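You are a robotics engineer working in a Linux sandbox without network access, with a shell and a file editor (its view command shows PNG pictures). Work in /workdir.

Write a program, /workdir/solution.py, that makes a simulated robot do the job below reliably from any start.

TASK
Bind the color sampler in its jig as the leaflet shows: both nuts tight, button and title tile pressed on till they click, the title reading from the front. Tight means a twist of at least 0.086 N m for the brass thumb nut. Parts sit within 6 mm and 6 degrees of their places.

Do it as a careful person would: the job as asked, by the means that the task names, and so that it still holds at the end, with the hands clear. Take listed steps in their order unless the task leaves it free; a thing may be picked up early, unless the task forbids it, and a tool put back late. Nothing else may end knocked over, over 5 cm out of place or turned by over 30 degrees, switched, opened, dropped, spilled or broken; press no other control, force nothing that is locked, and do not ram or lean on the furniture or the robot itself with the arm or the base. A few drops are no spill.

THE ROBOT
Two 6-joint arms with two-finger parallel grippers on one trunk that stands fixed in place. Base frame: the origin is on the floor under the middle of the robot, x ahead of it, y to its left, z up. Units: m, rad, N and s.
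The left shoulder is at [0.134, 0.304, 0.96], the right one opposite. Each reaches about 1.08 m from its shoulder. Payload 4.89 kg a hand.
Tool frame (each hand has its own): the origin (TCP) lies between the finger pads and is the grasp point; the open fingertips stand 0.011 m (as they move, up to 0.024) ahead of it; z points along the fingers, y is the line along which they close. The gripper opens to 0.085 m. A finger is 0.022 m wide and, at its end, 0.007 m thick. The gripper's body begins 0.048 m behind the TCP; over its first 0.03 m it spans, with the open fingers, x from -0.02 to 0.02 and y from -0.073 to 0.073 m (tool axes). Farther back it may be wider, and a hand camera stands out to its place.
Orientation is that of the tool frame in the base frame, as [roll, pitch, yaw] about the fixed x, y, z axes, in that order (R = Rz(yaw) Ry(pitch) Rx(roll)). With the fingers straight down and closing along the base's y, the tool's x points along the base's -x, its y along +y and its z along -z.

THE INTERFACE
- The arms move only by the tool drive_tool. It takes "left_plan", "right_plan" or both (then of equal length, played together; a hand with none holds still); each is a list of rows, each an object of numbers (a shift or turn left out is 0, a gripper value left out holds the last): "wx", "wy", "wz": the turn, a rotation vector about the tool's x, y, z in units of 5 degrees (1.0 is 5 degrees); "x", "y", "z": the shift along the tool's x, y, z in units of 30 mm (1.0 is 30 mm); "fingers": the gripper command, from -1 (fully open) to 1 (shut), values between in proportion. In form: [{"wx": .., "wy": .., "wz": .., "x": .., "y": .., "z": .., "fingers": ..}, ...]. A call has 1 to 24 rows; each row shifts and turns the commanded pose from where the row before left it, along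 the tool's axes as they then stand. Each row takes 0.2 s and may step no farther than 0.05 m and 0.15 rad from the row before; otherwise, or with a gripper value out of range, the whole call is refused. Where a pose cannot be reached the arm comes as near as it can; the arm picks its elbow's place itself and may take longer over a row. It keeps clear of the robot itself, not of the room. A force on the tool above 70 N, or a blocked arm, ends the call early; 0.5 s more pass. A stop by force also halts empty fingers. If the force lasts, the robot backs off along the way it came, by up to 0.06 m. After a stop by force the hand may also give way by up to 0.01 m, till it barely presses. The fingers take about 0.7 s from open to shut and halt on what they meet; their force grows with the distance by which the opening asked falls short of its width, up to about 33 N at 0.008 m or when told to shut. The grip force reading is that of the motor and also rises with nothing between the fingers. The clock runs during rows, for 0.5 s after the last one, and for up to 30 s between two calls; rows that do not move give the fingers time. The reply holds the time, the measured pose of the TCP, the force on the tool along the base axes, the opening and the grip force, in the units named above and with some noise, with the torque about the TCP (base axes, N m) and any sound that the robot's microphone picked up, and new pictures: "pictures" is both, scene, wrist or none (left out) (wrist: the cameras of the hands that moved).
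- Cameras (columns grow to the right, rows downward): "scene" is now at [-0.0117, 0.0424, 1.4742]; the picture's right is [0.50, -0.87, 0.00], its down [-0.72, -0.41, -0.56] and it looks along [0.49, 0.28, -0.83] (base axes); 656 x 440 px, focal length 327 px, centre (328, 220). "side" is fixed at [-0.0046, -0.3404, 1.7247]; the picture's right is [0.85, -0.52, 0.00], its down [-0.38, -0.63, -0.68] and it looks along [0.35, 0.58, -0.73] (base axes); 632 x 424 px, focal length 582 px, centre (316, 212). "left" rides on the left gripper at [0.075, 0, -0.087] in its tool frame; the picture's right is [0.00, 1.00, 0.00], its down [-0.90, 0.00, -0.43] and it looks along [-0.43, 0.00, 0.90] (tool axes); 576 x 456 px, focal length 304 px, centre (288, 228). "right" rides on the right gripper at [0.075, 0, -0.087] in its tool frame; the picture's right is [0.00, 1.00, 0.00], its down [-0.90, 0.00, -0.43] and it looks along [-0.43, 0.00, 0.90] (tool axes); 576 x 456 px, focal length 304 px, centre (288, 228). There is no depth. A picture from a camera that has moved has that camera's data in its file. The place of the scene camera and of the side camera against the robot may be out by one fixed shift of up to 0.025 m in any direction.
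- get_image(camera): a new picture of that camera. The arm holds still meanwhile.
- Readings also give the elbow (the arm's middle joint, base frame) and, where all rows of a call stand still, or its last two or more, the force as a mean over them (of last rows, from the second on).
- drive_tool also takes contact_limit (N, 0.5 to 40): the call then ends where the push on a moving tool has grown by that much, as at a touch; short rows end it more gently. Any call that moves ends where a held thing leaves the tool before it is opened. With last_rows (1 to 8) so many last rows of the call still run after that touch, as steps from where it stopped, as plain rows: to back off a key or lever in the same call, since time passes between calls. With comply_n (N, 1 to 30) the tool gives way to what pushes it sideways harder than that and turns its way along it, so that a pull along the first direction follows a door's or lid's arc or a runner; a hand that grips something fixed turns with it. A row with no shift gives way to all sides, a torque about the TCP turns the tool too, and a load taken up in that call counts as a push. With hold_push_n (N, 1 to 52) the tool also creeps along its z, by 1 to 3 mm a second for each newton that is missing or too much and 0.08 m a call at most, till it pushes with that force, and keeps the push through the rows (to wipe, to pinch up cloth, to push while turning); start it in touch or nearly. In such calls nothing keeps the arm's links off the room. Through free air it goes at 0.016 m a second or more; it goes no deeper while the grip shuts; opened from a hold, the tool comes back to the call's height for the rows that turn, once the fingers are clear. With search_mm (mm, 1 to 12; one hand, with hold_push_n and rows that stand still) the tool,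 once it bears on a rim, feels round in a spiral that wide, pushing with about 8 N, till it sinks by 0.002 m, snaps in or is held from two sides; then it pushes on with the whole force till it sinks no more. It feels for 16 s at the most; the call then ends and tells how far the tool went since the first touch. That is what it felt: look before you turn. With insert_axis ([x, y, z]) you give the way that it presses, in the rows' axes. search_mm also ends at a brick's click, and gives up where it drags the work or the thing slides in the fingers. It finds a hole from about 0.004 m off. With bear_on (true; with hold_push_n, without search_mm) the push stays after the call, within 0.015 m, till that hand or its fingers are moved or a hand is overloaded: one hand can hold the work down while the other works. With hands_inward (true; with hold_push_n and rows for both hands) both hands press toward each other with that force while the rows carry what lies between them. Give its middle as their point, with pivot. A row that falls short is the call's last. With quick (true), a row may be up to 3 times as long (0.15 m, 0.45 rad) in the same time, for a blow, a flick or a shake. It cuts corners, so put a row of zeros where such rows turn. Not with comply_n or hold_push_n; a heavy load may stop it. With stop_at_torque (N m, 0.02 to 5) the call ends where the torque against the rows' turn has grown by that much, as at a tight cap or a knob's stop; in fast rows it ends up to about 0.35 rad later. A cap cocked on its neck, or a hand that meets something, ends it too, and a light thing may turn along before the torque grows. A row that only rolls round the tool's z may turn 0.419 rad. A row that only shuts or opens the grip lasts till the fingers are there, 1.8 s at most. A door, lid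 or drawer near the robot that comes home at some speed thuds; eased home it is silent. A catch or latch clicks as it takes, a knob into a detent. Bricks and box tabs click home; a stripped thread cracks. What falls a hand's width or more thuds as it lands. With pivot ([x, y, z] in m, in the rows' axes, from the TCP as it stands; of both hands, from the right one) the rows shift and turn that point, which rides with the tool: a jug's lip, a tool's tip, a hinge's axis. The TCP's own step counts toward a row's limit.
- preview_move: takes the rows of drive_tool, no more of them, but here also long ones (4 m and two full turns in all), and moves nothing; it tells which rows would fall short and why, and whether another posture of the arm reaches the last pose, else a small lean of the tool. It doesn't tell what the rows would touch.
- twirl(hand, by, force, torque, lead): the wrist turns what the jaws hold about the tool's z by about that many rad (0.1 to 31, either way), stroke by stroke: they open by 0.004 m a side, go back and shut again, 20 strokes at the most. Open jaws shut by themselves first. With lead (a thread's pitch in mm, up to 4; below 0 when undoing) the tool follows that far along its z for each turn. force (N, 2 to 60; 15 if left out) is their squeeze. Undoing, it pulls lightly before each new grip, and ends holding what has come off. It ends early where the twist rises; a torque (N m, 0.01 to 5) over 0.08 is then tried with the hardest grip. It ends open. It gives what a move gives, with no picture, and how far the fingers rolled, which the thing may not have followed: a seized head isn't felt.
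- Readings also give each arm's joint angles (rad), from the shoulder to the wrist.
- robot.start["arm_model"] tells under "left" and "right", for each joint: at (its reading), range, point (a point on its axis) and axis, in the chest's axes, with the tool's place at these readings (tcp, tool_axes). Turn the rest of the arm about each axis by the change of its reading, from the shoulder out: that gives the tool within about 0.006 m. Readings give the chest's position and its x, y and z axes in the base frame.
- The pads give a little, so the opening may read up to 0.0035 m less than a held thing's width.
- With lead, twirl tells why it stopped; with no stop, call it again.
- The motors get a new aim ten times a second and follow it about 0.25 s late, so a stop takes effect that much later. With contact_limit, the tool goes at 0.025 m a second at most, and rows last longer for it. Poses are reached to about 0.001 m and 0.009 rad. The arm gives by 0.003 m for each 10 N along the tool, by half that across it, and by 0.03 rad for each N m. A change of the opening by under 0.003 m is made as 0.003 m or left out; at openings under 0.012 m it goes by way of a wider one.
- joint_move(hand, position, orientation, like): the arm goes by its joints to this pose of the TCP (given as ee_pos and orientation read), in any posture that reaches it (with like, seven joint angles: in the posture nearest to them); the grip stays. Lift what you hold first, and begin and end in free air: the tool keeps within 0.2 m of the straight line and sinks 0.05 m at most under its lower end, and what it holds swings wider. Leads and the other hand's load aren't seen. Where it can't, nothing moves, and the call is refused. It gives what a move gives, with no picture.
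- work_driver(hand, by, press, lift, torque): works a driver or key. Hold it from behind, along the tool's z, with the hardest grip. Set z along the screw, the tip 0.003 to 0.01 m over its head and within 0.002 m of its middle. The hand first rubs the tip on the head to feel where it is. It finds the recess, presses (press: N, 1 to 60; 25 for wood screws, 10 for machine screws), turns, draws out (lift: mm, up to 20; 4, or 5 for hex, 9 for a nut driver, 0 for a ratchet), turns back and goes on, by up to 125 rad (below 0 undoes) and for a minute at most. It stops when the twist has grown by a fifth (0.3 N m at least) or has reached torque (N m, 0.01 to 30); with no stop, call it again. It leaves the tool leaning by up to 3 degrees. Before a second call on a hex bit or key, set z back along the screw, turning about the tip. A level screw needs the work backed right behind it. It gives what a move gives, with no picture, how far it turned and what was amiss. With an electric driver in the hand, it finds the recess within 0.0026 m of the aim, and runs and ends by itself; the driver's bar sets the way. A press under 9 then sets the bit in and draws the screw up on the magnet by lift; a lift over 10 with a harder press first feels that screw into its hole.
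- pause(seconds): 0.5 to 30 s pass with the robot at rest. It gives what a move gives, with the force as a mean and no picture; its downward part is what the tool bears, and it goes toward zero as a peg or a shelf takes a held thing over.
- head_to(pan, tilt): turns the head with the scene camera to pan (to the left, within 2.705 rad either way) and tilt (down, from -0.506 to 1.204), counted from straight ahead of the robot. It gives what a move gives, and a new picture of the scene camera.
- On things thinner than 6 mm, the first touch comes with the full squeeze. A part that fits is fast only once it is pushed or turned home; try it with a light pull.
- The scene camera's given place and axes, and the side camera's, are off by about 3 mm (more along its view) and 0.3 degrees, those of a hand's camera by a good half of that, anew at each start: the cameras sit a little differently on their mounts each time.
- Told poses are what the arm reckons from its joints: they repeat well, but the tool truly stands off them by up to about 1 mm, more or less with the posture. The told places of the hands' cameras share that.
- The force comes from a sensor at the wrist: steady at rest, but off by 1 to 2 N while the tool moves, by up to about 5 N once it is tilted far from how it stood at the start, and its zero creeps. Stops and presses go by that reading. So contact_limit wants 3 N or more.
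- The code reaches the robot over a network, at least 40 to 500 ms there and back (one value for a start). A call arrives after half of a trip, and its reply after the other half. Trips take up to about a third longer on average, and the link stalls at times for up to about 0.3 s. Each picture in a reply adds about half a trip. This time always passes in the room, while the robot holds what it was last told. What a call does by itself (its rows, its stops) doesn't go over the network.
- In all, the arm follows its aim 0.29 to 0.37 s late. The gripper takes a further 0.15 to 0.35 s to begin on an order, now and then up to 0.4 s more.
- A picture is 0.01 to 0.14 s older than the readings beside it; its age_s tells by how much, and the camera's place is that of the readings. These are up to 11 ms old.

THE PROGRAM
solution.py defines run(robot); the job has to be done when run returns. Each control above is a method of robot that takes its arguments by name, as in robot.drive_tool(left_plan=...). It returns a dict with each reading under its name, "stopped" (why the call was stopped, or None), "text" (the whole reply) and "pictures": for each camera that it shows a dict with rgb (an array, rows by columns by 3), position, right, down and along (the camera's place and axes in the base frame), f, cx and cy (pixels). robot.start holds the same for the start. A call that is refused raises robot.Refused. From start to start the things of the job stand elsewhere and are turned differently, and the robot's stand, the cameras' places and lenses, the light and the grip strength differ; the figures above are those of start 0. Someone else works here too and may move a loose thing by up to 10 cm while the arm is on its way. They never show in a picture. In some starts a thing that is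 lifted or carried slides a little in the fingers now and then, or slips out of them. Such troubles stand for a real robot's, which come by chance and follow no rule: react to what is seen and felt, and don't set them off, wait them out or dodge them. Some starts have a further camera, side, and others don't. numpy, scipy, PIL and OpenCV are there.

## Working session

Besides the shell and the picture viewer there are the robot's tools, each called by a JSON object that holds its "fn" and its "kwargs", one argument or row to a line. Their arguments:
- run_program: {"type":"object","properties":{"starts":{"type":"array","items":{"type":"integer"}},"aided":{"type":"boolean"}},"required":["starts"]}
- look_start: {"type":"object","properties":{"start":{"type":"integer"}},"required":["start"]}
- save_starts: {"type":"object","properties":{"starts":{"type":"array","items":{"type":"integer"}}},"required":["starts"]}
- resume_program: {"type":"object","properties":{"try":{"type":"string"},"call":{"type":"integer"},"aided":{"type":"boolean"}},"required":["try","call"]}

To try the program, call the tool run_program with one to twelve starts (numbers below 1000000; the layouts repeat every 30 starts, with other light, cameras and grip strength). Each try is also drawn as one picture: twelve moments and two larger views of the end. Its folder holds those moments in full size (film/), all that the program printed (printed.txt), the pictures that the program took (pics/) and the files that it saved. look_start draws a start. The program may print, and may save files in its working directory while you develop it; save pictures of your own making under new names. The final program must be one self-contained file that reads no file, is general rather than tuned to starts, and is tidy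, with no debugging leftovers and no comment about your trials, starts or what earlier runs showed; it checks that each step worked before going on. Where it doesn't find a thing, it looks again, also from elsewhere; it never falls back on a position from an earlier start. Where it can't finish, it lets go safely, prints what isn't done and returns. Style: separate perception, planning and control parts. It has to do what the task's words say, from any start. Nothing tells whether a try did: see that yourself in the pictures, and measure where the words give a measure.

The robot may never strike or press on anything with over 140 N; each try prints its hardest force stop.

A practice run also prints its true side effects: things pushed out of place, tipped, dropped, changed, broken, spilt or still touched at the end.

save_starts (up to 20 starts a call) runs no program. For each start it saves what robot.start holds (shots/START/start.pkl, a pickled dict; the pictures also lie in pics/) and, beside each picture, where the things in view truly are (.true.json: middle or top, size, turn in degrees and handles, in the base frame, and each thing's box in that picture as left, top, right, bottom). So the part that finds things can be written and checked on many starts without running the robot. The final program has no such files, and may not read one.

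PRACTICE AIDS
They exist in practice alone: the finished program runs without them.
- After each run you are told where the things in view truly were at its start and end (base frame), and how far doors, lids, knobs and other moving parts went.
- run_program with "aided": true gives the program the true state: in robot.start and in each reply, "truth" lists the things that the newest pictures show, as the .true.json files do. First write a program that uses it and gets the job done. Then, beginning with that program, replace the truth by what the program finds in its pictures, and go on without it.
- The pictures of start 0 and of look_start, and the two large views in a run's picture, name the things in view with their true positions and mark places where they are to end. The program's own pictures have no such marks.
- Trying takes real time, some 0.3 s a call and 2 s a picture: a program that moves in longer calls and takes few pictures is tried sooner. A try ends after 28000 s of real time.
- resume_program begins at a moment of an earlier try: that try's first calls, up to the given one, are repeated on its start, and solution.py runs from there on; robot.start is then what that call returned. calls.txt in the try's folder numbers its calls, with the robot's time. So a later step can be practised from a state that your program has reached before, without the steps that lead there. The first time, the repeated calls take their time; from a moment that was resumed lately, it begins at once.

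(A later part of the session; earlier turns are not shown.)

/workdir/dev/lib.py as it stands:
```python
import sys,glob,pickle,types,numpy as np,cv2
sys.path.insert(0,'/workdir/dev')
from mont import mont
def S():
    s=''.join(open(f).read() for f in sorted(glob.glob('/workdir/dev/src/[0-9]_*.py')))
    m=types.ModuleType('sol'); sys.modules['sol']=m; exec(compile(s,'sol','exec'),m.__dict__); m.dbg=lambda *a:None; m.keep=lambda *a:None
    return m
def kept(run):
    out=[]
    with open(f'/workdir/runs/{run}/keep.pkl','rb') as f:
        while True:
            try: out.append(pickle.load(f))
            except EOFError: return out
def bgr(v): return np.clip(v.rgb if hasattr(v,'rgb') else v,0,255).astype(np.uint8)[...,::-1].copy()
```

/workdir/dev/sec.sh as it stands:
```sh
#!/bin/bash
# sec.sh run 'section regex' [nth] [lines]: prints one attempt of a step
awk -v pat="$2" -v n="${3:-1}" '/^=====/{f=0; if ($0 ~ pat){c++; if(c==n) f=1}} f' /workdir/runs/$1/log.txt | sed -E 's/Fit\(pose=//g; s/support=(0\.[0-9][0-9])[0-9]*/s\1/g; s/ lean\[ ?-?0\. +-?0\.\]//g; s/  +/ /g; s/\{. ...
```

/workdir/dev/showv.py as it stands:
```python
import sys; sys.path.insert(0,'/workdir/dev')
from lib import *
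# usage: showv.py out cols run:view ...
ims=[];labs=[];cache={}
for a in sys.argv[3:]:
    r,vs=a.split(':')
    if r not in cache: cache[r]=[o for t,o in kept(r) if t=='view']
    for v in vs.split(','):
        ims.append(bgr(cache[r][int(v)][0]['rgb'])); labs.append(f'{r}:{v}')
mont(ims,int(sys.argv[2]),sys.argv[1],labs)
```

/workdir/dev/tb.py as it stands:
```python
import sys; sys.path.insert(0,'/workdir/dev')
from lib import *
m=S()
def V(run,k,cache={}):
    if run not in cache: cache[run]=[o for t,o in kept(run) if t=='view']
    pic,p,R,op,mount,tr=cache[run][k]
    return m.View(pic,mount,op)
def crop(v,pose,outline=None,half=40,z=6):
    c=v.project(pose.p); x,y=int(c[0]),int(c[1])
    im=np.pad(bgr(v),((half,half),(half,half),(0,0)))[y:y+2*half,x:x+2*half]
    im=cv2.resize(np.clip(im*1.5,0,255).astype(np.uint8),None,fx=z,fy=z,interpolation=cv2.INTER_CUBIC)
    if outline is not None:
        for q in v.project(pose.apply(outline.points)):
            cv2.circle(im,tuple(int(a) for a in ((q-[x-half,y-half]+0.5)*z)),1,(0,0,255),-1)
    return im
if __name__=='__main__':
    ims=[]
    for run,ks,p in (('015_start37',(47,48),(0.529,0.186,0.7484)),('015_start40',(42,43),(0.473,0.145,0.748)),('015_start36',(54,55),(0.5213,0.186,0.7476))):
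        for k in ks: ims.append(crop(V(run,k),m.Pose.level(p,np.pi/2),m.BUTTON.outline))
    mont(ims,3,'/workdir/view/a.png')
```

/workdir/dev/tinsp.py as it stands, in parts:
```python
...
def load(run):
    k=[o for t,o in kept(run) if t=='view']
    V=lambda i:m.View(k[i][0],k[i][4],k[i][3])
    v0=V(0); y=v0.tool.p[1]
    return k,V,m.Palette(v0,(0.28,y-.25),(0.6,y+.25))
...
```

View /workdir/start0/pics/000_scene.png

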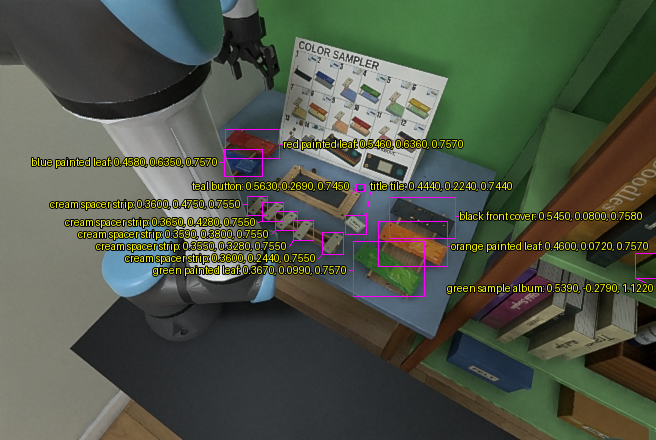

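```bash
cd /workdir && ls runs | tr '\n' ' '; echo; W=200 bash dev/sec.sh 018_start66 'green' 1 | head -70; python3 - <<'E'
import json
for s in (5,6,17,10,12):
    import glob
    f=sorted(glob.glob(f'/workdir/shots/{s}/**/*.true.json',recursive=True))
    seen={}
    for g in f:
        d=json.load(open(g))
        for t in (d if isinstance(d,list) else d.get('things',d)):
            if 'leaf' in t['name'] or 'cover' in t['name'] or 'rack' in t['name']:
                seen[t['name']]={k:v for k,v in t.items() if k not in('name','box')}
    print(s)
    for k,v in seen.items(): print('   ',k,v)
E
```

```text
003_start0 004_start0 005_start0 006_start35 006_start36 006_start37 006_start40 006_start42 006_start44 006_start46 006_start47 006_start50 006_start52 006_start57 006_start58 007_start0 008_start0 009_start0 010_start0 011_start0 012_start0 013_start0 014_start0 015_start35 015_start36 015_start37 015_start40 015_start44 015_start57 016_start37 017_start44 018_start60 018_start61 018_start65 018_start66 018_start67 018_start70 018_start74 018_start76 018_start77 018_start78 018_start79 018_start83 
===== stack the green leaf 0
sightings green leaf [(<[335.82 43.68 755.72] h84.00>, 0.45)]
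 drive n13 <[335.82 43.68 836.22] h84.00> 
 t156.6 <[334.77 44.58 835.5 ] h83.88 lean[-0.11 0.05]> F [0.5, 0.5, 0.1] [-0.07, 0.07, -0.01] w 0.0703 0.0 
 view 23
 drive n6 <[375.6 39.5 836.22] h84.00> 
 t159.0 <[376.67 39.08 836.5 ] h83.88 lean[-0.11 0.05]> F [-0.6, 0.4, -0.6] [-0.05, -0.09, 0.02] w 0.0703 0.2 
 view 24
INSPECT green leaf 0.85 <[323.83 43.26 755.13] h-90.49 lean[ 0.49 -27.18]>, s0.87, count=278) True
 drive n24 <[323.83 43.26 836.22] h-90.49> 
 t165.2 <[323.57 43.78 836.6 ] h-90.70 lean[-0.17 0.21]> F [0.5, 0.3, 0.2] [-0.04, 0.09, 0.01] w 0.0703 0.1 
 drive n3 <[323.83 43.26 836.22] h-90.49> 
 t166.6 <[323.57 43.78 836.6 ] h-90.81 lean[-0.17 0.21]> F [0.4, 0.1, -0.2] [0.0, 0.08, 0.01] w 0.0703 0.1 
 view 25
 drive n5 <[363.82 42.93 836.22] h-90.49> 
 t168.8 <[363.87 42.18 835.5 ] h-90.81 lean[-0.17 0.21]> F [-0.2, 0.3, 0.2] [-0.03, 0.0, 0.01] w 0.0703 0.1 
 view 26
INSPECT green leaf 0.89 <[323.61 43.42 755.11] h89.69 lean[ 0.29 -27.96]>, s0.98, count=285) True
 drive n24 <[323.61 43.42 836.22] h89.69> 
 t175.2 <[323.77 43.68 837. ] h89.61 lean[-0.17 0.09]> F [1.0, 0.3, -0.3] [-0.03, 0.15, 0.01] w 0.0703 0.0 
 drive n3 <[323.61 43.42 836.22] h89.69> 
 t176.6 <[323.87 43.78 837. ] h89.67 lean[-0.23 0.09]> F [0.7, 0.3, -0.1] [-0.02, 0.11, 0.01] w 0.0703 0.0 
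 view 27
 drive n4 <[363.61 43.21 836.22] h89.69> 
 t178.6 <[363.47 42.78 836.2 ] h89.67 lean[-0.11 0.09]> F [-0.6, 0.5, -0.1] [-0.06, -0.09, 0.01] w 0.0703 0.0 
 view 28
INSPECT green leaf 0.9 <[323.52 43.45 755.31] h89.64 lean[ 0.5 -27.95]>, s0.96, count=295) True
 drive n5 <[363.47 42.78 836.2 ] h89.69> 
 t181.3 <[363.47 42.78 836.3 ] h89.67 lean[-0.23 0.09]> F [-0.7, 0.3, -0.3] [-0.03, -0.1, 0.02] w 0.0633 0.1 
 drive n5 <[323.74 43.41 797.21] h89.77 lean[ 0.63 -5.73]> 
 t183.1 <[323.87 43.48 796.7 ] h89.63 lean[ 0.77 -5.71]> F [-0.2, 0.3, 0.4] [-0.04, -0.02, 0.01] w 0.0633 0.1 
 view 29
HOVER <[323.54 43.51 755.38] h89.63 lean[ 0.5 -27.95]>, s0.96, count=159) [0.0231 0.0523 0. ]
 miss [-0.1093 -0.013 -0. ]
 drive n24 <[323.87 43.48 761.76] h89.77 lean[ 0.63 -5.73]> {c4}
 t189.0 <[324.27 43.78 763. ] h89.63 lean[ 0.65 -5.71]> F [0.2, 0.4, 0.5] [-0.06, 0.04, 0.0] w 0.0633 0.0 
 drive n2 <[323.87 43.48 758.85] h89.77 lean[ 0.63 -5.73]> {c4}
 t190.2 <[325.07 44.18 761.1 ] h89.63 lean[ 0.65 -5.71]> F [0.5, 1.8, 2.8] [-0.1, 0.05, -0.03] w 0.0633 0.7 
 drive n5 <[325.07 44.18 761.1 ] h89.77 lean[ 0.63 -5.73]> 
 t192.3 <[324.87 44.08 761.7 ] h89.58 lean[ 0.65 -5.48]> F [0.2, 1.4, 3.8] [-0.07, 0.12, -0.02] w 0.0595 0.4 
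 drive n4 <[324.87 44.08 758.85] h89.77 lean[ 0.63 -5.73]> {c4}
 t193.7 <[324.67 44.08 761.8 ] h89.58 lean[ 0.65 -5.48]> F [0.8, 1.0, 2.6] [-0.1, 0.06, 0.0] w 0.0592 0.0 row 4 (left hand): touch
 drive n5 <[324.67 44.08 761.8 ] h89.77 lean[ 0.63 -5.73]> 
 t196.9 <[321.57 43.58 766.9 ] h89.60 lean[ 0.25 -5.19]> F [-10.5, 1.3, 18.3] [-0.16, 0.26, 0.09] w 0.0035 34.3 
 drive n5 <[321.57 43.58 766.9 ] h89.77 lean[ 0.63 -5.73]> 
 t200.1 <[321.47 43.38 767.1 ] h89.60 lean[ 0.25 -5.19]> F [0.0, 0.7, 0.4] [-0.11, 0.0, -0.01] w 0.0633 0.1 
SETBACK stack the green leaf the fingers missed the green leaf t 200.1
 drive n10 <[321.47 43.38 840. ] h89.77 lean[ 0.63 -5.73]> 
 t202.9 <[324.47 44.38 834.9 ] h89.59 lean[ 0.48 -5.6 ]> F [0.2, 1.0, -0.7] [-0.14, 0.03, -0.01] w 0.0633 0.1 
 drive n4 <[321.47 43.38 840. ] h89.77 lean[ 0.63 -5.73]> 
 t204.5 <[321.47 43.08 839.9 ] h89.59 lean[ 0.48 -5.6 ]> F [-0.2, 0.6, 0.3] [-0.1, -0.02, 0.0] w 0.0633 0.0 
5
    blue painted leaf {'centre': [0.429, 0.615, 0.757], 'size': [0.16, 0.058, 0.006], 'yaw': -88.0, 'tilt': 0, 'foot_top_z': [0.754, 0.76]}
    green painted leaf {'centre': [0.346, 0.029, 0.757], 'size': [0.16, 0.058, 0.006], 'yaw': -91.0, 'tilt': 0, 'foot_top_z': [0.754, 0.76]}
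    yellow painted leaf {'centre': [0.322, 0.577, 0.756], 'size': [0.16, 0.058, 0.006], 'yaw': -88.0, 'tilt': 25, 'foot_top_z': [0.74, 0.772]}
    orange painted leaf {'centre': [0.438, 0.011, 0.757], 'size': [0.16, 0.058, 0.006], 'yaw': -97.0, 'tilt': 0, 'foot_top_z': [0.754, 0.76]}
    red painted leaf {'centre': [0.545, 0.6, 0.757], 'size': [0.16, 0.058, 0.006], 'yaw': -90.0, 'tilt': 0, 'foot_top_z': [0.754, 0.76]}
    black front cover {'centre': [0.545, 0.03, 0.758], 'size': [0.16, 0.058, 0.009], 'yaw': -90.0, 'tilt': 0, 'foot_top_z': [0.754, 0.763]}
6
    blue painted leaf {'centre': [0.465, 0.586, 0.757], 'size': [0.16, 0.058, 0.006], 'yaw': -88.0, 'tilt': 0, 'foot_top_z': [0.754, 0.76]}
    green painted leaf {'centre': [0.323, 0.043, 0.757], 'size': [0.16, 0.058, 0.006], 'yaw': -91.0, 'tilt': 28, 'foot_top_z': [0.74, 0.773]}
    yellow painted leaf {'centre': [0.362, 0.606, 0.757], 'size': [0.16, 0.058, 0.006], 'yaw': -86.0, 'tilt': 0, 'foot_top_z': [0.754, 0.76]}
    orange painted leaf {'centre': [0.45, 0.019, 0.757], 'size': [0.16, 0.058, 0.006], 'yaw': -87.0, 'tilt': 0, 'foot_top_z': [0.754, 0.76]}
    red painted leaf {'centre': [0.545, 0.6, 0.757], 'size': [0.16, 0.058, 0.006], 'yaw': -90.0, 'tilt': 0, 'foot_top_z': [0.754, 0.76]}
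    black front cover {'centre': [0.545, 0.03, 0.758], 'size': [0.16, 0.058, 0.009], 'yaw': -90.0, 'tilt': 0, 'foot_top_z': [0.754, 0.763]}
17
    blue painted leaf {'centre': [0.463, 0.553, 0.757], 'size': [0.16, 0.058, 0.006], 'yaw': -90.0, 'tilt': 0, 'foot_top_z': [0.754, 0.76]}
    green painted leaf {'centre': [0.323, 0.0, 0.756], 'size': [0.16, 0.058, 0.006], 'yaw': -90.0, 'tilt': 28, 'foot_top_z': [0.74, 0.773]}
    yellow painted leaf {'centre': [0.337, 0.563, 0.757], 'size': [0.16, 0.058, 0.006], 'yaw': -79.0, 'tilt': 0, 'foot_top_z': [0.754, 0.76]}
    orange painted leaf {'centre': [0.444, -0.031, 0.757], 'size': [0.16, 0.058, 0.006], 'yaw': -103.0, 'tilt': 0, 'foot_top_z': [0.754, 0.76]}
    red painted leaf {'centre': [0.559, 0.56, 0.757], 'size': [0.16, 0.058, 0.006], 'yaw': -89.0, 'tilt': 0, 'foot_top_z': [0.754, 0.76]}
    black front cover {'centre': [0.545, -0.02, 0.758], 'size': [0.16, 0.058, 0.009], 'yaw': -90.0, 'tilt': 0, 'foot_top_z': [0.754, 0.763]}
10
    blue painted leaf {'centre': [0.477, 0.602, 0.757], 'size': [0.16, 0.058, 0.006], 'yaw': -83.0, 'tilt': 0, 'foot_top_z': [0.754, 0.76]}
    green painted leaf {'centre': [0.332, 0.012, 0.757], 'size': [0.16, 0.058, 0.006], 'yaw': -84.0, 'tilt': 0, 'foot_top_z': [0.754, 0.76]}
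    yellow painted leaf {'centre': [0.352, 0.603, 0.757], 'size': [0.16, 0.058, 0.006], 'yaw': -85.0, 'tilt': 0, 'foot_top_z': [0.754, 0.76]}
    orange painted leaf {'centre': [0.434, 0.013, 0.757], 'size': [0.16, 0.058, 0.006], 'yaw': -91.0, 'tilt': 0, 'foot_top_z': [0.754, 0.76]}
    red painted leaf {'centre': [0.602, 0.63, 0.754], 'size': [0.16, 0.058, 0.006], 'yaw': -72.0, 'tilt': 12, 'foot_top_z': [0.74, 0.767]}
    black front cover {'centre': [0.545, 0.03, 0.758], 'size': [0.16, 0.058, 0.009], 'yaw': -90.0, 'tilt': 0, 'foot_top_z': [0.754, 0.763]}
12
    blue painted leaf {'centre': [0.504, 0.6, 0.757], 'size': [0.16, 0.058, 0.006], 'yaw': -83.0, 'tilt': 0, 'foot_top_z': [0.754, 0.76]}
    green painted leaf {'centre': [0.344, 0.017, 0.757], 'size': [0.16, 0.058, 0.006], 'yaw': -92.0, 'tilt': 0, 'foot_top_z': [0.754, 0.76]}
    yellow painted leaf {'centre': [0.345, 0.618, 0.757], 'size': [0.16, 0.058, 0.006], 'yaw': -101.0, 'tilt': 0, 'foot_top_z': [0.754, 0.76]}
    orange painted leaf {'centre': [0.439, 0.012, 0.757], 'size': [0.16, 0.058, 0.006], 'yaw': -91.0, 'tilt': 0, 'foot_top_z': [0.754, 0.76]}
    red painted leaf {'centre': [0.6, 0.614, 0.753], 'size': [0.16, 0.058, 0.006], 'yaw': -96.0, 'tilt': 16, 'foot_top_z': [0.74, 0.766]}
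    black front cover {'centre': [0.545, 0.03, 0.758], 'size': [0.16, 0.058, 0.009], 'yaw': -90.0, 'tilt': 0, 'foot_top_z': [0.754, 0.763]}
```

```bash
cd /workdir && python3 dev/showv.py view/a.png 3 018_start66:23,24,27,28,29,30 && W=200 bash dev/sec.sh 018_start66 'green' 2 | head -30
```

```text
===== stack the green leaf 1
 drive n12 <[489.06 315.75 836.22] h90.29> 
 t207.8 <[489.27 314.98 836.4 ] h90.18 lean[-0. 0.02]> F [0.2, 0.0, -0.3] [-0.01, 0.04, 0.0] w 0.0633 0.0 
 view 30
 drive n5 <[449.06 315.54 836.22] h90.29> 
 t209.8 <[449.27 315.58 836.1 ] h90.18 lean[-0. 0.02]> F [0.6, 0.7, 0.1] [-0.08, 0.08, 0.02] w 0.0633 0.0 
 view 31
SEEN green leaf <[488.3 316.49 757.13] h90.07 lean[-2.43 0.71]>, s0.66, count=465) False off [-0.7566 0.7429 -3.0814]
 drive n5 <[449.27 315.58 836.1 ] h90.29> 
 t212.4 <[449.37 315.58 836.1 ] h90.18 lean[-0. 0.02]> F [0.6, 0.5, -0.3] [-0.06, 0.08, 0.02] w 0.0851 0.0 
 drive n17 <[ 378.82 635.68 1000. ] h180.00 lean[ 0. -11.46]> 
 t216.6 <[ 379.97 636.08 1000. ] h179.96 lean[ -0.04 -11.29]> F [0.3, 0.8, -0.1] [-0.12, 0.03, -0.01] w 0.0851 0.0 
 view 32
 drive n8 <[ 378.82 445.68 1000. ] h180.00 lean[ 0. -11.46]> 
 t219.2 <[378.07 445.08 999. ] h179.98 lean[ 0.09 -11.29]> F [0.0, 1.6, 0.0] [-0.23, -0.01, -0.04] w 0.0851 0.0 
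 view 33
 drive n10 <[ 378.82 185.68 1000. ] h180.00 lean[ 0. -11.46]> 
 t222.2 <[ 378.17 185.28 1000.7 ] h179.93 lean[ 0.19 -11.4 ]> F [0.3, 1.5, 0.1] [-0.23, 0.02, -0.03] w 0.0851 0.0 
 view 34
 drive n8 <[ 378.82 -4.32 1000. ] h180.00 lean[ 0. -11.46]> 
 t224.8 <[378.17 -4.12 999.7 ] h179.93 lean[ 0.19 -11.4 ]> F [0.1, 1.4, -0.4] [-0.18, -0.01, -0.04] w 0.0851 0.0 
 view 35
sightings green leaf [(<[296.82 46.68 755.72] h96.00>, 0.6)]
 drive n15 <[296.82 46.68 836.22] h96.00> 
 t231.5 <[296.77 47.08 836. ] h95.91 lean[ 0.01 -0.09]> F [0.3, 0.0, 0.1] [0.02, 0.05, 0.02] w 0.0851 0.1 
 view 36
 drive n6 <[336.6 50.86 836.22] h96.00> 
 t233.9 <[336.67 50.38 836.4 ] h95.91 lean[ 0.01 -0.09]> F [-0.5, 0.2, -0.3] [-0.02, -0.07, -0.01] w 0.0851 0.1 
 view 37
INSPECT green leaf 0.93 <[292.8 44.01 744.34] h91.12 lean[-1.65 -0.3 ]>, s0.97, count=482) True
```

View /workdir/view/a.png

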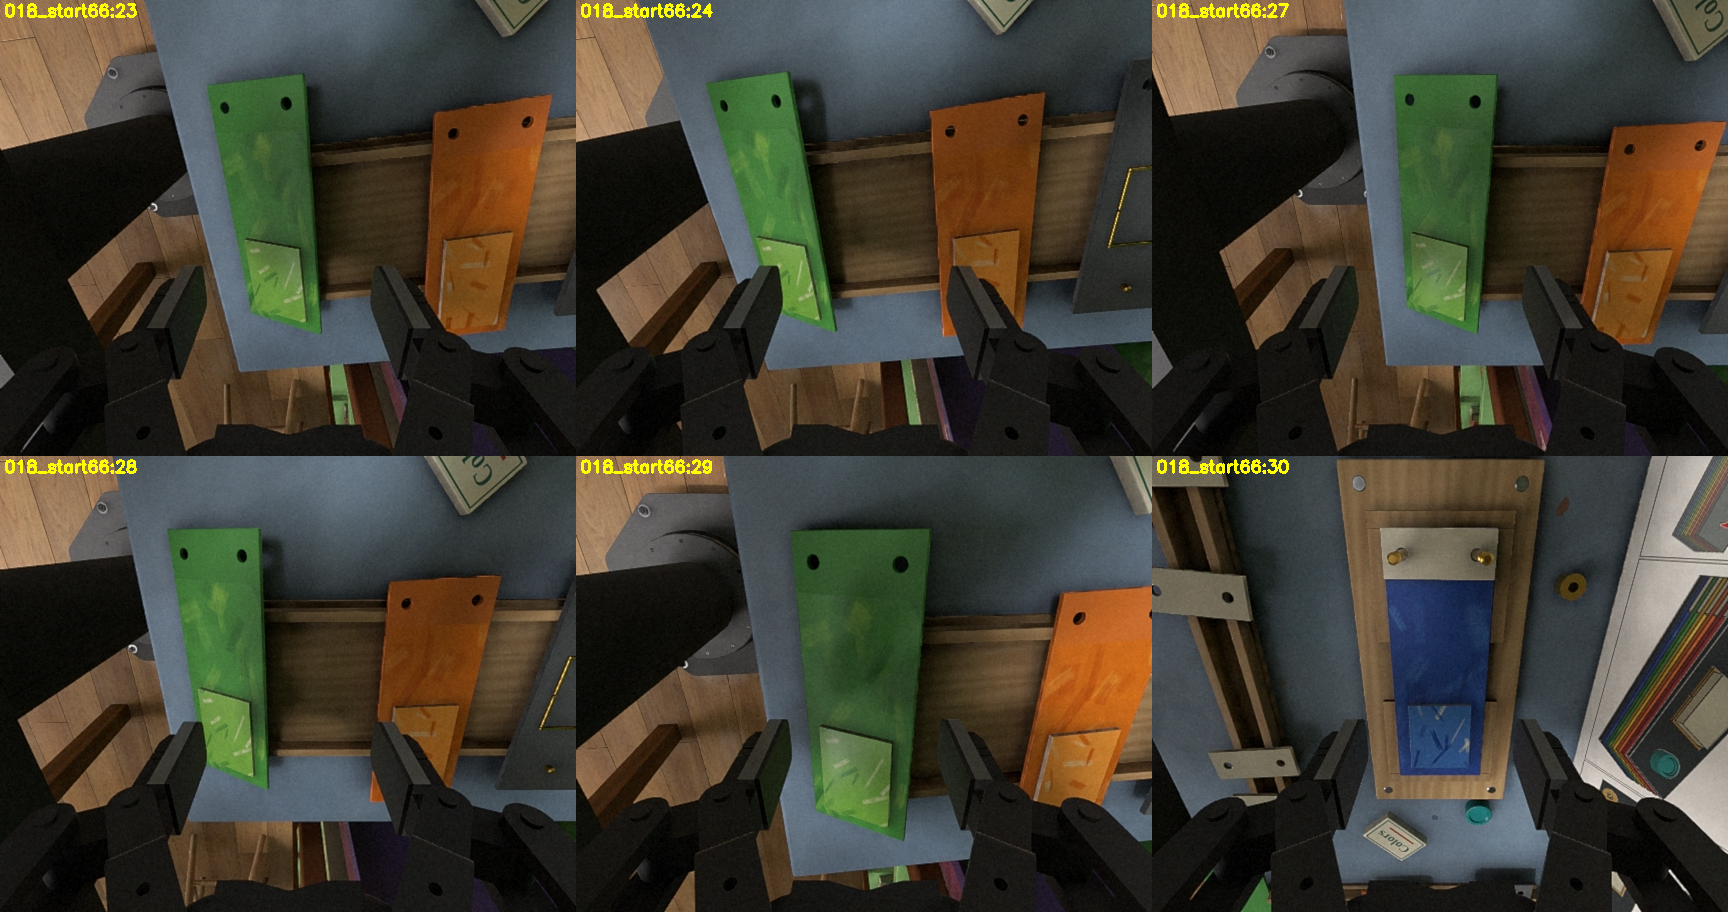

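```bash
cd /workdir && for r in runs/01[5-8]_*; do echo "== $r"; cat $r/printed.txt | head -12; done; grep -n -B3 -A3 'left the tool' runs/018_start{70,77,74,83}/log.txt | cut -c1-260
```

```text
== runs/015_start35
Trying to special: the yellow leaf cannot be made out in the fingers.
Trying to stack the spacer: the spacer is no longer where it was.
The sampler is bound.
== runs/015_start36
Trying to special: the fingers missed the green leaf.
The sampler is bound.
== runs/015_start37
Trying to special: the fingers missed the red leaf.
Trying to stack the spacer: the spacer is no longer where it was.
Trying to button: no button was found.
Trying to button: no button was found.
Trying to button: no button was found.
Trying to button: the button is no longer where it was.
Trying to button: the button is no longer where it was.
Trying to button: no button was found.
Not done: button; tile
== runs/015_start40
Trying to special: the fingers missed the red leaf.
Trying to button: the fingers missed the button.
Trying to button: no button was found.
Trying to button: no button was found.
Trying to button: no button was found.
Trying to button: no button was found.
Trying to button: no button was found.
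Not done: button; tile
== runs/015_start44
Trying to stack the spacer: the fingers missed the spacer.
Trying to stack the spacer: the fingers missed the spacer.
The sampler is bound.
== runs/015_start57
The sampler is bound.
== runs/016_start37
[0.6266, 0.5894, 0.7656] 0.0399 [-2.3, -0.5, 14.6]
[0.6264, 0.5892, 0.7656] 0.0399 32.1 [-0.4, 1.3, 6.7] None
[0.6261, 0.5888, 0.7654] 0.0399 32.8 [0.1, 0.5, 2.2] None
[0.6253, 0.5884, 0.7676] 0.0399 32.7 [-0.8, 0.3, -0.8] None
== runs/017_start44
[0.3621, 0.3771, 0.7836] 0.0183 [-10.1, -0.8, 21.8]
[0.3636, 0.3772, 0.7871] 0.0156 39.3 [-3.8, -1.6, 14.1] None
[0.3648, 0.3771, 0.7897] 0.014 39.0 [-1.9, -2.1, 11.9] None
[0.3657, 0.3775, 0.7917] 0.0129 38.6 [2.5, -1.0, 8.2] None
== runs/018_start60
Trying to press on the button: the button did not click.
The sampler is bound.
== runs/018_start61
The sampler is bound.
== runs/018_start65
The sampler is bound.
== runs/018_start66
Trying to stack the green leaf: the fingers missed the green leaf.
The sampler is bound.
== runs/018_start67
The sampler is bound.
== runs/018_start70
Trying to stack the yellow leaf: the yellow leaf slipped out of the fingers.
The sampler is bound.
== runs/018_start74
Trying to stack the spacer: the spacer did not go over the posts.
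Trying to stack the spacer: the spacer did not go over the posts.
Trying to stack the spacer: the spacer is not down on the stack.
Trying to stack the front cover: the front cover is not down on the stack.
Trying to screw on the second nut: the nut slipped out of the fingers.
Trying to screw on the second nut: the nut is not down on the cover.
The sampler is bound.
== runs/018_start76
The sampler is bound.
== runs/018_start77
Trying to stack the green leaf: the fingers missed the green leaf.
Trying to stack the green leaf: the fingers missed the green leaf.
Trying to stack the green leaf: the fingers missed the green leaf.
Trying to stack the green leaf: the green leaf slipped out of the fingers.
The sampler is bound.
== runs/018_start78
The sampler is bound.
== runs/018_start79
The sampler is bound.
== runs/018_start83
Trying to press on the button: the button slipped out of the fingers.
Trying to press on the button: the arm fell short (stopped in row 2 (left hand): the force on the tool passed its limit at 89 N (the readings are from after the stop); the commanded pose is now the measured one).
Trying to press on the button: no button was found.
Trying to press on the button: no button was found.
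Trying to press on the button: no button was found.
Trying to press on the button: the arm fell short (stopped in row 2 (left hand): the force on the tool passed its limit at 79 N (the readings are from after the stop); the commanded pose is now the measured one).
Not done: press on the button; press on the title tile
runs/018_start70/log.txt-322-  view 41
runs/018_start70/log.txt-323-WATCH Fit(pose=<[-0.14 -0.27 18.57] h-0.17 lean[-0.02  2.6 ]>, support=0.8900523560209425, count=191)
runs/018_start70/log.txt-324-  drive n23 <[489.8  316.55 785.67] h90.07 lean[-2.55  0.01]> {'contact_limit': 3}
runs/018_start70/log.txt:325:    t300.2 <[489.8  316.55 808.09] h89.90 lean[-2.52  0.04]> F [-0.4, -0.1, 0.3] [0.01, -0.08, 0.02] w 0.0359 2.0 stopped in row 8 (left hand): the held thing left the tool; the commanded pose is now the measured one
runs/018_start70/log.txt-326-SETBACK stack the yellow leaf the yellow leaf slipped out of the fingers t 300.2
runs/018_start70/log.txt-327-  drive n6 <[489.8  316.55 840.  ] h90.07 lean[-2.55  0.01]> 
runs/018_start70/log.txt-328-    t302.3 <[489.5  316.75 840.49] h89.90 lean[-2.52  0.04]> F [-0.3, 0.0, -0.6] [-0.01, -0.05, -0.01] w 0.0 30.3 
--
runs/018_start77/log.txt-363-    t402.1 <[311.34  -3.48 763.52] h90.53 lean[ 0.05 -5.71]> F [-2.4, -1.2, 3.7] [0.08, -0.01, -0.02] w 0.057 42.7 
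runs/018_start77/log.txt-364-HELD <[ 0.47 -1.05 11.74] h-0.03 lean[-13.21   0.06]> <[ 0.47  0.   11.74] h0.00 lean[-13.21   0.06]>
runs/018_start77/log.txt-365-  drive n11 <[348.73  -3.17 784.02] h90.49 lean[ 0.12 -5.73]> 
runs/018_start77/log.txt:366:    t403.6 <[315.74  -4.08 783.42] h90.57 lean[ 0.29 -5.59]> F [0.5, 0.0, 0.3] [0.03, 0.06, 0.02] w 0.0011 1.6 stopped in row 4 (left hand): the held thing left the tool; the commanded pose is now the measured one
runs/018_start77/log.txt-367-SETBACK stack the green leaf the green leaf slipped out of the fingers t 403.6
runs/018_start77/log.txt-368-  drive n5 <[315.74  -4.08 783.42] h90.49 lean[ 0.12 -5.73]> 
runs/018_start77/log.txt-369-    t406.1 <[315.74  -4.08 783.42] h90.58 lean[ 0.17 -5.7 ]> F [0.5, -0.1, 0.5] [0.04, 0.07, 0.01] w 0.02 0.1 
--
runs/018_start74/log.txt-1610-    t1521.7 <[453.41 458.26 767.61] h89.27 lean[ 0.23 -0.03]> F [1.2, 0.4, 1.6] [-0.1, 0.15, 0.0] w 0.0132 31.0 
runs/018_start74/log.txt-1611-HELD <[-0.78 -0.09 16.96] h-0.73 lean[ 0.02 -0.23]> <[-0.78  0.   16.96] h0.00 lean[ 0.02 -0.23]>
runs/018_start74/log.txt-1612-  drive n9 <[453.41 458.26 836.63] h89.21 lean[ 0. -0.]> 
runs/018_start74/log.txt:1613:    t1523.5 <[453.11 457.76 836.01] h89.27 lean[ 0.29 -0.09]> F [1.0, 0.1, 1.2] [-0.03, 0.14, -0.02] w 0.0 24.7 stopped in row 7 (left hand): the held thing left the tool; the commanded pose is now the measured one
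runs/018_start74/log.txt-1614-SETBACK screw on the second nut the nut slipped out of the fingers t 1523.5
runs/018_start74/log.txt-1615-  drive n5 <[453.11 457.76 836.01] h89.21 lean[ 0. -0.]> 
runs/018_start74/log.txt-1616-    t1525.8 <[453.01 457.76 836.11] h89.27 lean[ 0.29 -0.03]> F [1.0, -0.2, 1.4] [0.01, 0.13, -0.01] w 0.0199 0.1 
--
runs/018_start83/log.txt-905-  view 108
runs/018_start83/log.txt-906-WATCH Fit(pose=<[ 1.9  -0.05 17.96] h-0.00 lean[ 0.08 -4.4 ]>, support=0.8, count=50)
runs/018_start83/log.txt-907-  drive n6 <[490.63 254.08 820.92] h90.18 lean[ 0. -0.]> 
runs/018_start83/log.txt:908:    t1185.8 <[490.78 253.96 821.38] h90.30 lean[ 0.11 -0.03]> F [0.2, 0.2, 2.4] [0.06, 0.01, -0.01] w 0.0 23.1 stopped in row 5 (left hand): the held thing left the tool; the commanded pose is now the measured one
runs/018_start83/log.txt-909-SETBACK press on the button the button slipped out of the fingers t 1185.8
runs/018_start83/log.txt-910-  drive n5 <[490.78 253.96 821.38] h90.18 lean[ 0. -0.]> 
runs/018_start83/log.txt-911-    t1188.2 <[490.78 253.96 821.58] h90.30 lean[ 0.11 -0.03]> F [0.0, 0.4, -0.1] [-0.01, 0.0, -0.01] w 0.0199 0.1 
```

```bash
cd /workdir && cat dev/thb.py; cat dev/stats.py; grep -h 'WATCH\|HELD\|=====\|PRESSGAP' runs/018_start60/log.txt | tail -32 | cut -c1-150
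```

```text
import sys,re; sys.path.insert(0,'/workdir/dev')
from tb import *
MM=1e-3
def held_cases(run,pat):
    L=open(f'/workdir/runs/{run}/log.txt').read().splitlines(); v=-1; out=[]; sec=''; H=None
    for l in L:
        if l.startswith('  view'): v=int(l.split()[1])
        if l.startswith('====='): sec=l; H=None
        if l.startswith('HELD'):
            q=re.findall(r'<\[([^\]]*)\] h([-\d.]+) lean\[([^\]]*)\]',l)[1]
            H=m.tool_pose(np.array(q[0].split(),float)*MM,np.radians(float(q[1])),np.radians([*map(float,q[2].split()),0]))
        if l.startswith('WATCH') and H is not None and re.search(pat,sec): out.append((v,H)); H=None
    return out
def VH(run,k,cache={}):
    if run not in cache: cache.clear(); cache[run]=[o for t,o in kept(run) if t=='view']
    pic,p,R,op,mount,tr=cache[run][k]
    return m.View(pic,mount,op+6*MM)
if __name__=='__main__':
    ims=[];D=[]
    for s in (60,61,65,66,70,74):
        run=f'018_start{s}'
        v,H=held_cases(run,'button')[0]; w=VH(run,v); g=w.tool@H
        f=m.fit_outline([w],m.BUTTON.outline,g,[3*MM,3*MM,.3*MM,.005,.01,0],(4,3,2,1.5))
        print(s,H,w.tool.inverse()@f.pose,f.support)
        ims.append(crop(w,g,m.BUTTON.outline,half=45,z=5))
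    mont(ims,3,'/workdir/view/a.png')
import sys,re,glob,numpy as np,collections
R=collections.defaultdict(list); G=collections.defaultdict(list)
def P(s):
    q=re.findall(r'<\[([^\]]*)\] h([-\d.]+) lean\[([^\]]*)\]',s); return [np.array([*map(float,a.split()),float(h),*map(float,l.split())]) for a,h,l in q]
for f in sorted(glob.glob(f'/workdir/runs/{sys.argv[1]}_*/log.txt')):
    run=f.split('/')[-2][-7:]; H=None; v=0; gaps=[]
    for l in open(f):
        if l.startswith('  view'): v=int(l.split()[1])
        if l.startswith('====='): sec=re.sub(r' \d+$','',l[6:].strip()); k=sec.split()[-1]; H=None
        if l.startswith('HELD'): H=P(l)[1]
        if l.startswith('WATCH') and H is not None:
            W=P(l)[0]; d=W-H; d[3]=(d[3]+180)%360-180; s=float(re.search(r'support=([\d.]+)',l).group(1)); R[k].append([*d,s]); H=W
            if k!='button' and (np.abs(d[:3]).max()>1.8 or np.abs(d[3:]).max()>2.5 or s<.55): print(run,sec,'view',v,d.round(1),round(s,2))
        if l.startswith(('GAP','NUTGAP','PRESSGAP')): G[k].append(float(l.split()[1]))
np.set_printoptions(suppress=True,linewidth=200,precision=2)
for k,v in R.items(): v=np.array(v); print(k,len(v),'med',np.median(v,0),'sd',v.std(0),'minsup',v[:,6].min().round(2))
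for k,v in G.items(): print(k,np.sort(v).round(1))
WATCH Fit(pose=<[ 0.59 -0.13 14.51] h-0.01 lean[-0.19  0.01]>, support=0.846441947565543, count=267)
WATCH Fit(pose=<[ 0.52 -0.08 14.67] h-0.03 lean[-0.21  0.13]>, support=0.7695167286245354, count=269)
===== screw on the first nut 0
HELD <[-5.05  0.25 17.24] h-0.10 lean[-0.21  0.  ]> <[-5.05  0.   17.24] h0.00 lean[-0.21  0.  ]>
WATCH Fit(pose=<[-4.85 -0.11 17.19] h0.00 lean[-0.2  -0.01]>, support=0.9, count=60)
WATCH Fit(pose=<[-4.79 -0.19 17.14] h0.00 lean[-0.19 -0.03]>, support=0.9666666666666667, count=60)
===== screw on the second nut 0
HELD <[ 2.91 -0.5  17.63] h89.91 lean[ 0.03 -0.11]> <[ 2.91  0.   17.63] h-0.00 lean[ 0.03 -0.11]>
WATCH Fit(pose=<[ 3.5 -0.3 17.6] h-0.00 lean[ 0.02 -0.11]>, support=0.7377049180327869, count=61)
WATCH Fit(pose=<[ 3.43 -0.27 17.58] h-0.00 lean[ 0.   -0.15]>, support=0.8032786885245902, count=61)
===== make sure of the first nut 0
===== press on the button 0
HELD <[ 0.62 -0.03 20.43] h60.00 lean[0.09 0.11]> <[ 0.62  0.   20.43] h-0.00 lean[0.09 0.11]>
WATCH Fit(pose=<[ 3.03 -0.24 17.41] h0.01 lean[-0.03 -0.57]>, support=0.84, count=50)
WATCH Fit(pose=<[ 3.05 -0.25 17.35] h0.01 lean[-0.03 -0.66]>, support=0.84, count=50)
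PRESSGAP 9.192190121618982
WATCH Fit(pose=<[-1.73  0.   16.69] h0.02 lean[-0.27 15.04]>, support=0.7346938775510204, count=49)
WATCH Fit(pose=<[-1.76  0.03 16.71] h0.02 lean[-0.28 15.16]>, support=0.7551020408163265, count=49)
PRESSGAP 3.709013461520416
WATCH Fit(pose=<[-1.74  0.01 16.66] h0.02 lean[-0.29 15.13]>, support=0.6938775510204082, count=49)
WATCH Fit(pose=<[-1.7  -0.02 16.61] h0.02 lean[-0.29 15.11]>, support=0.7959183673469388, count=49)
PRESSGAP 1.107079856528137
===== press on the button 1
HELD <[ 0.11  0.83 19.91] h74.78 lean[0.21 0.17]> <[ 0.11  0.   19.91] h0.00 lean[0.21 0.17]>
WATCH Fit(pose=<[ 2.04 -0.21 17.85] h-0.01 lean[ 0.12 -4.45]>, support=0.82, count=50)
WATCH Fit(pose=<[ 2.07 -0.19 17.81] h-0.01 lean[ 0.12 -4.49]>, support=0.78, count=50)
PRESSGAP 8.132604033769253
===== press on the title tile 0
HELD <[ 0.13 -0.72 19.86] h-0.12 lean[0.21 0.23]> <[ 0.13  0.   19.86] h-0.00 lean[0.21 0.23]>
WATCH Fit(pose=<[-0.1  -0.21 19.92] h0.19 lean[0.19 0.34]>, support=0.8705357142857143, count=224)
WATCH Fit(pose=<[-0.13 -0.2  19.94] h0.19 lean[0.18 0.38]>, support=0.8705357142857143, count=224)
PRESSGAP 2.454942686723527
```

```bash
cd /workdir && cat dev/tb.py; python3 dev/thb.py; python3 dev/stats.py 018 | tail -40
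```

```text
import sys; sys.path.insert(0,'/workdir/dev')
from lib import *
m=S()
def V(run,k,cache={}):
    if run not in cache: cache[run]=[o for t,o in kept(run) if t=='view']
    pic,p,R,op,mount,tr=cache[run][k]
    return m.View(pic,mount,op)
def crop(v,pose,outline=None,half=40,z=6):
    c=v.project(pose.p); x,y=int(c[0]),int(c[1])
    im=np.pad(bgr(v),((half,half),(half,half),(0,0)))[y:y+2*half,x:x+2*half]
    im=cv2.resize(np.clip(im*1.5,0,255).astype(np.uint8),None,fx=z,fy=z,interpolation=cv2.INTER_CUBIC)
    if outline is not None:
        for q in v.project(pose.apply(outline.points)):
            cv2.circle(im,tuple(int(a) for a in ((q-[x-half,y-half]+0.5)*z)),1,(0,0,255),-1)
    return im
if __name__=='__main__':
    ims=[]
    for run,ks,p in (('015_start37',(47,48),(0.529,0.186,0.7484)),('015_start40',(42,43),(0.473,0.145,0.748)),('015_start36',(54,55),(0.5213,0.186,0.7476))):
        for k in ks: ims.append(crop(V(run,k),m.Pose.level(p,np.pi/2),m.BUTTON.outline))
    mont(ims,3,'/workdir/view/a.png')
60 <[ 0.62  0.   20.43] h0.00 lean[0.09 0.11]> <[ 1.17 -0.   20.36] h-0.00 lean[0.09 0.04]> 0.4
61 <[ 0.33  0.   19.95] h0.00 lean[ 0.02 -0.  ]> <[ 0.5  -0.2  19.88] h-0.00 lean[ 0.02 -0.12]> 0.54
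65 <[ 0.56  0.   20.02] h0.00 lean[0.09 0.11]> <[ 0.36  0.08 19.95] h-0.00 lean[0.09 0.03]> 0.52
66 <[-0.48  0.   19.82] h0.00 lean[0.02 0.23]> <[-0.82  0.15 19.85] h0.00 lean[0.02 0.22]> 0.6
70 <[-0.11  0.   19.98] h0.00 lean[0.09 0.11]> <[-0.47  0.02 19.9 ] h-0.00 lean[0.09 0.01]> 0.56
74 <[ 0.22  0.   20.35] h-0.00 lean[-0.03  0.11]> <[-0.69 -0.21 20.32] h0.00 lean[-0.03  0.04]> 0.6
start67 stack the orange leaf view 55 [-0.1  0.   2.8  0.   0.   2.2] 0.82
start70 stack the yellow leaf view 40 [ 0.5 -0.3  3.9 -0.2  0.   2.3] 0.84
start76 stack the front cover view 92 [-0.   0.   4.7  0.3  0.   0.3] 0.82
leaf 146 med [ 0.01  0.    0.09  0.   -0.01  0.05  0.9 ] sd [0.16 0.13 0.51 0.12 0.02 0.38 0.04] minsup 0.79
spacer 201 med [-0.07  0.    0.07  0.03  0.    0.    0.91] sd [0.16 0.17 0.05 0.38 0.02 0.08 0.05] minsup 0.77
cover 26 med [-0.04  0.    0.1   0.   -0.02  0.1   0.78] sd [0.15 0.12 0.9  0.13 0.03 0.32 0.04] minsup 0.71
nut 49 med [ 0.06 -0.01 -0.04  0.    0.   -0.02  0.81] sd [0.31 0.12 0.15 0.   0.05 0.08 0.07] minsup 0.63
button 29 med [ 0.12 -0.02 -0.09  0.    0.   -0.09  0.78] sd [1.32 0.12 0.99 0.01 0.08 4.24 0.05] minsup 0.62
tile 22 med [ 0.03  0.   -0.03  0.02 -0.01  0.04  0.86] sd [0.32 0.14 0.1  0.27 0.02 0.33 0.03] minsup 0.78
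leaf [-1.7 -0.3 -0.2 -0.1 -0.   0.   0.1  0.2  0.4  0.4  0.4  0.5  0.5  0.6  0.6  0.7  0.7  0.7  0.7  0.7  0.7  0.7  0.7  0.7  0.7  0.8  0.8  0.8  0.8  0.9  0.9  0.9  1.   1.1  1.2  1.2  1.2  1.3  1.3
  1.4  1.4  1.5  1.5  1.6  1.8  1.8  2.1  2.2  2.2  2.6  2.7  2.7  2.9  2.9  3.   3.2  3.4  3.6  3.7  5.6  6.1  6.2 18.2 18.2 19.2 22.9 29.4 29.7 29.9 30.5 35.  41.5]
spacer [ 1.   1.   1.5  1.5  1.5  1.7  1.7  1.7  1.8  1.8  1.9  1.9  2.   2.   2.   2.1  2.1  2.1  2.1  2.2  2.3  2.3  2.3  2.4  2.4  2.5  2.5  2.5  2.5  2.6  2.6  2.6  2.6  2.6  2.7  2.7  2.7  2.8  2.8
  2.9  2.9  3.   3.   3.   3.   3.   3.1  3.1  3.1  3.2  3.2  3.2  3.3  3.4  3.5  3.6  3.8  3.9  4.1  4.4  5.1  8.1  8.6  8.8  9.1  9.6  9.8 10.1 10.4 10.4 11.9 11.9 12.6 12.8 13.  13.9 14.  14.6
 14.7 14.8 14.8 14.9 14.9 15.3 15.6 16.  16.1 18.3 19.4 20.5 20.7 21.2 21.3 21.3 21.3 21.4 21.5 21.6 21.6 21.7 21.7 22.1 22.3 22.3 22.7 23.7 26.5 26.5 26.6 26.7 27.1 27.1 27.4 27.4 27.5 27.5 27.5
 27.5 27.5 27.6 27.7 28.3 32.6 32.7 32.8 32.9 32.9 32.9 38.5 39.4 39.7]
cover [0.4 0.4 0.6 0.6 0.7 0.8 1.  1.1 1.3 1.3 1.6 3.5 3.6]
nut [-4.9 -4.8 -4.8 -4.8 -4.7 -4.7 -4.7 -4.7 -4.7 -4.7 -4.7 -4.7 -4.6 -4.6 -4.6 -4.6 -4.5 -4.5 -4.5 -4.5 -4.4 -4.3 -4.1 -3.6 -1.8 -1.5 -1.3]
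button [1.1 3.7 4.3 4.4 5.5 5.8 5.9 6.5 6.7 7.6 8.1 8.1 8.8 9.2]
tile [1.1 1.9 2.  2.1 2.2 2.3 2.5 2.5 2.7 3.1 3.5]
```

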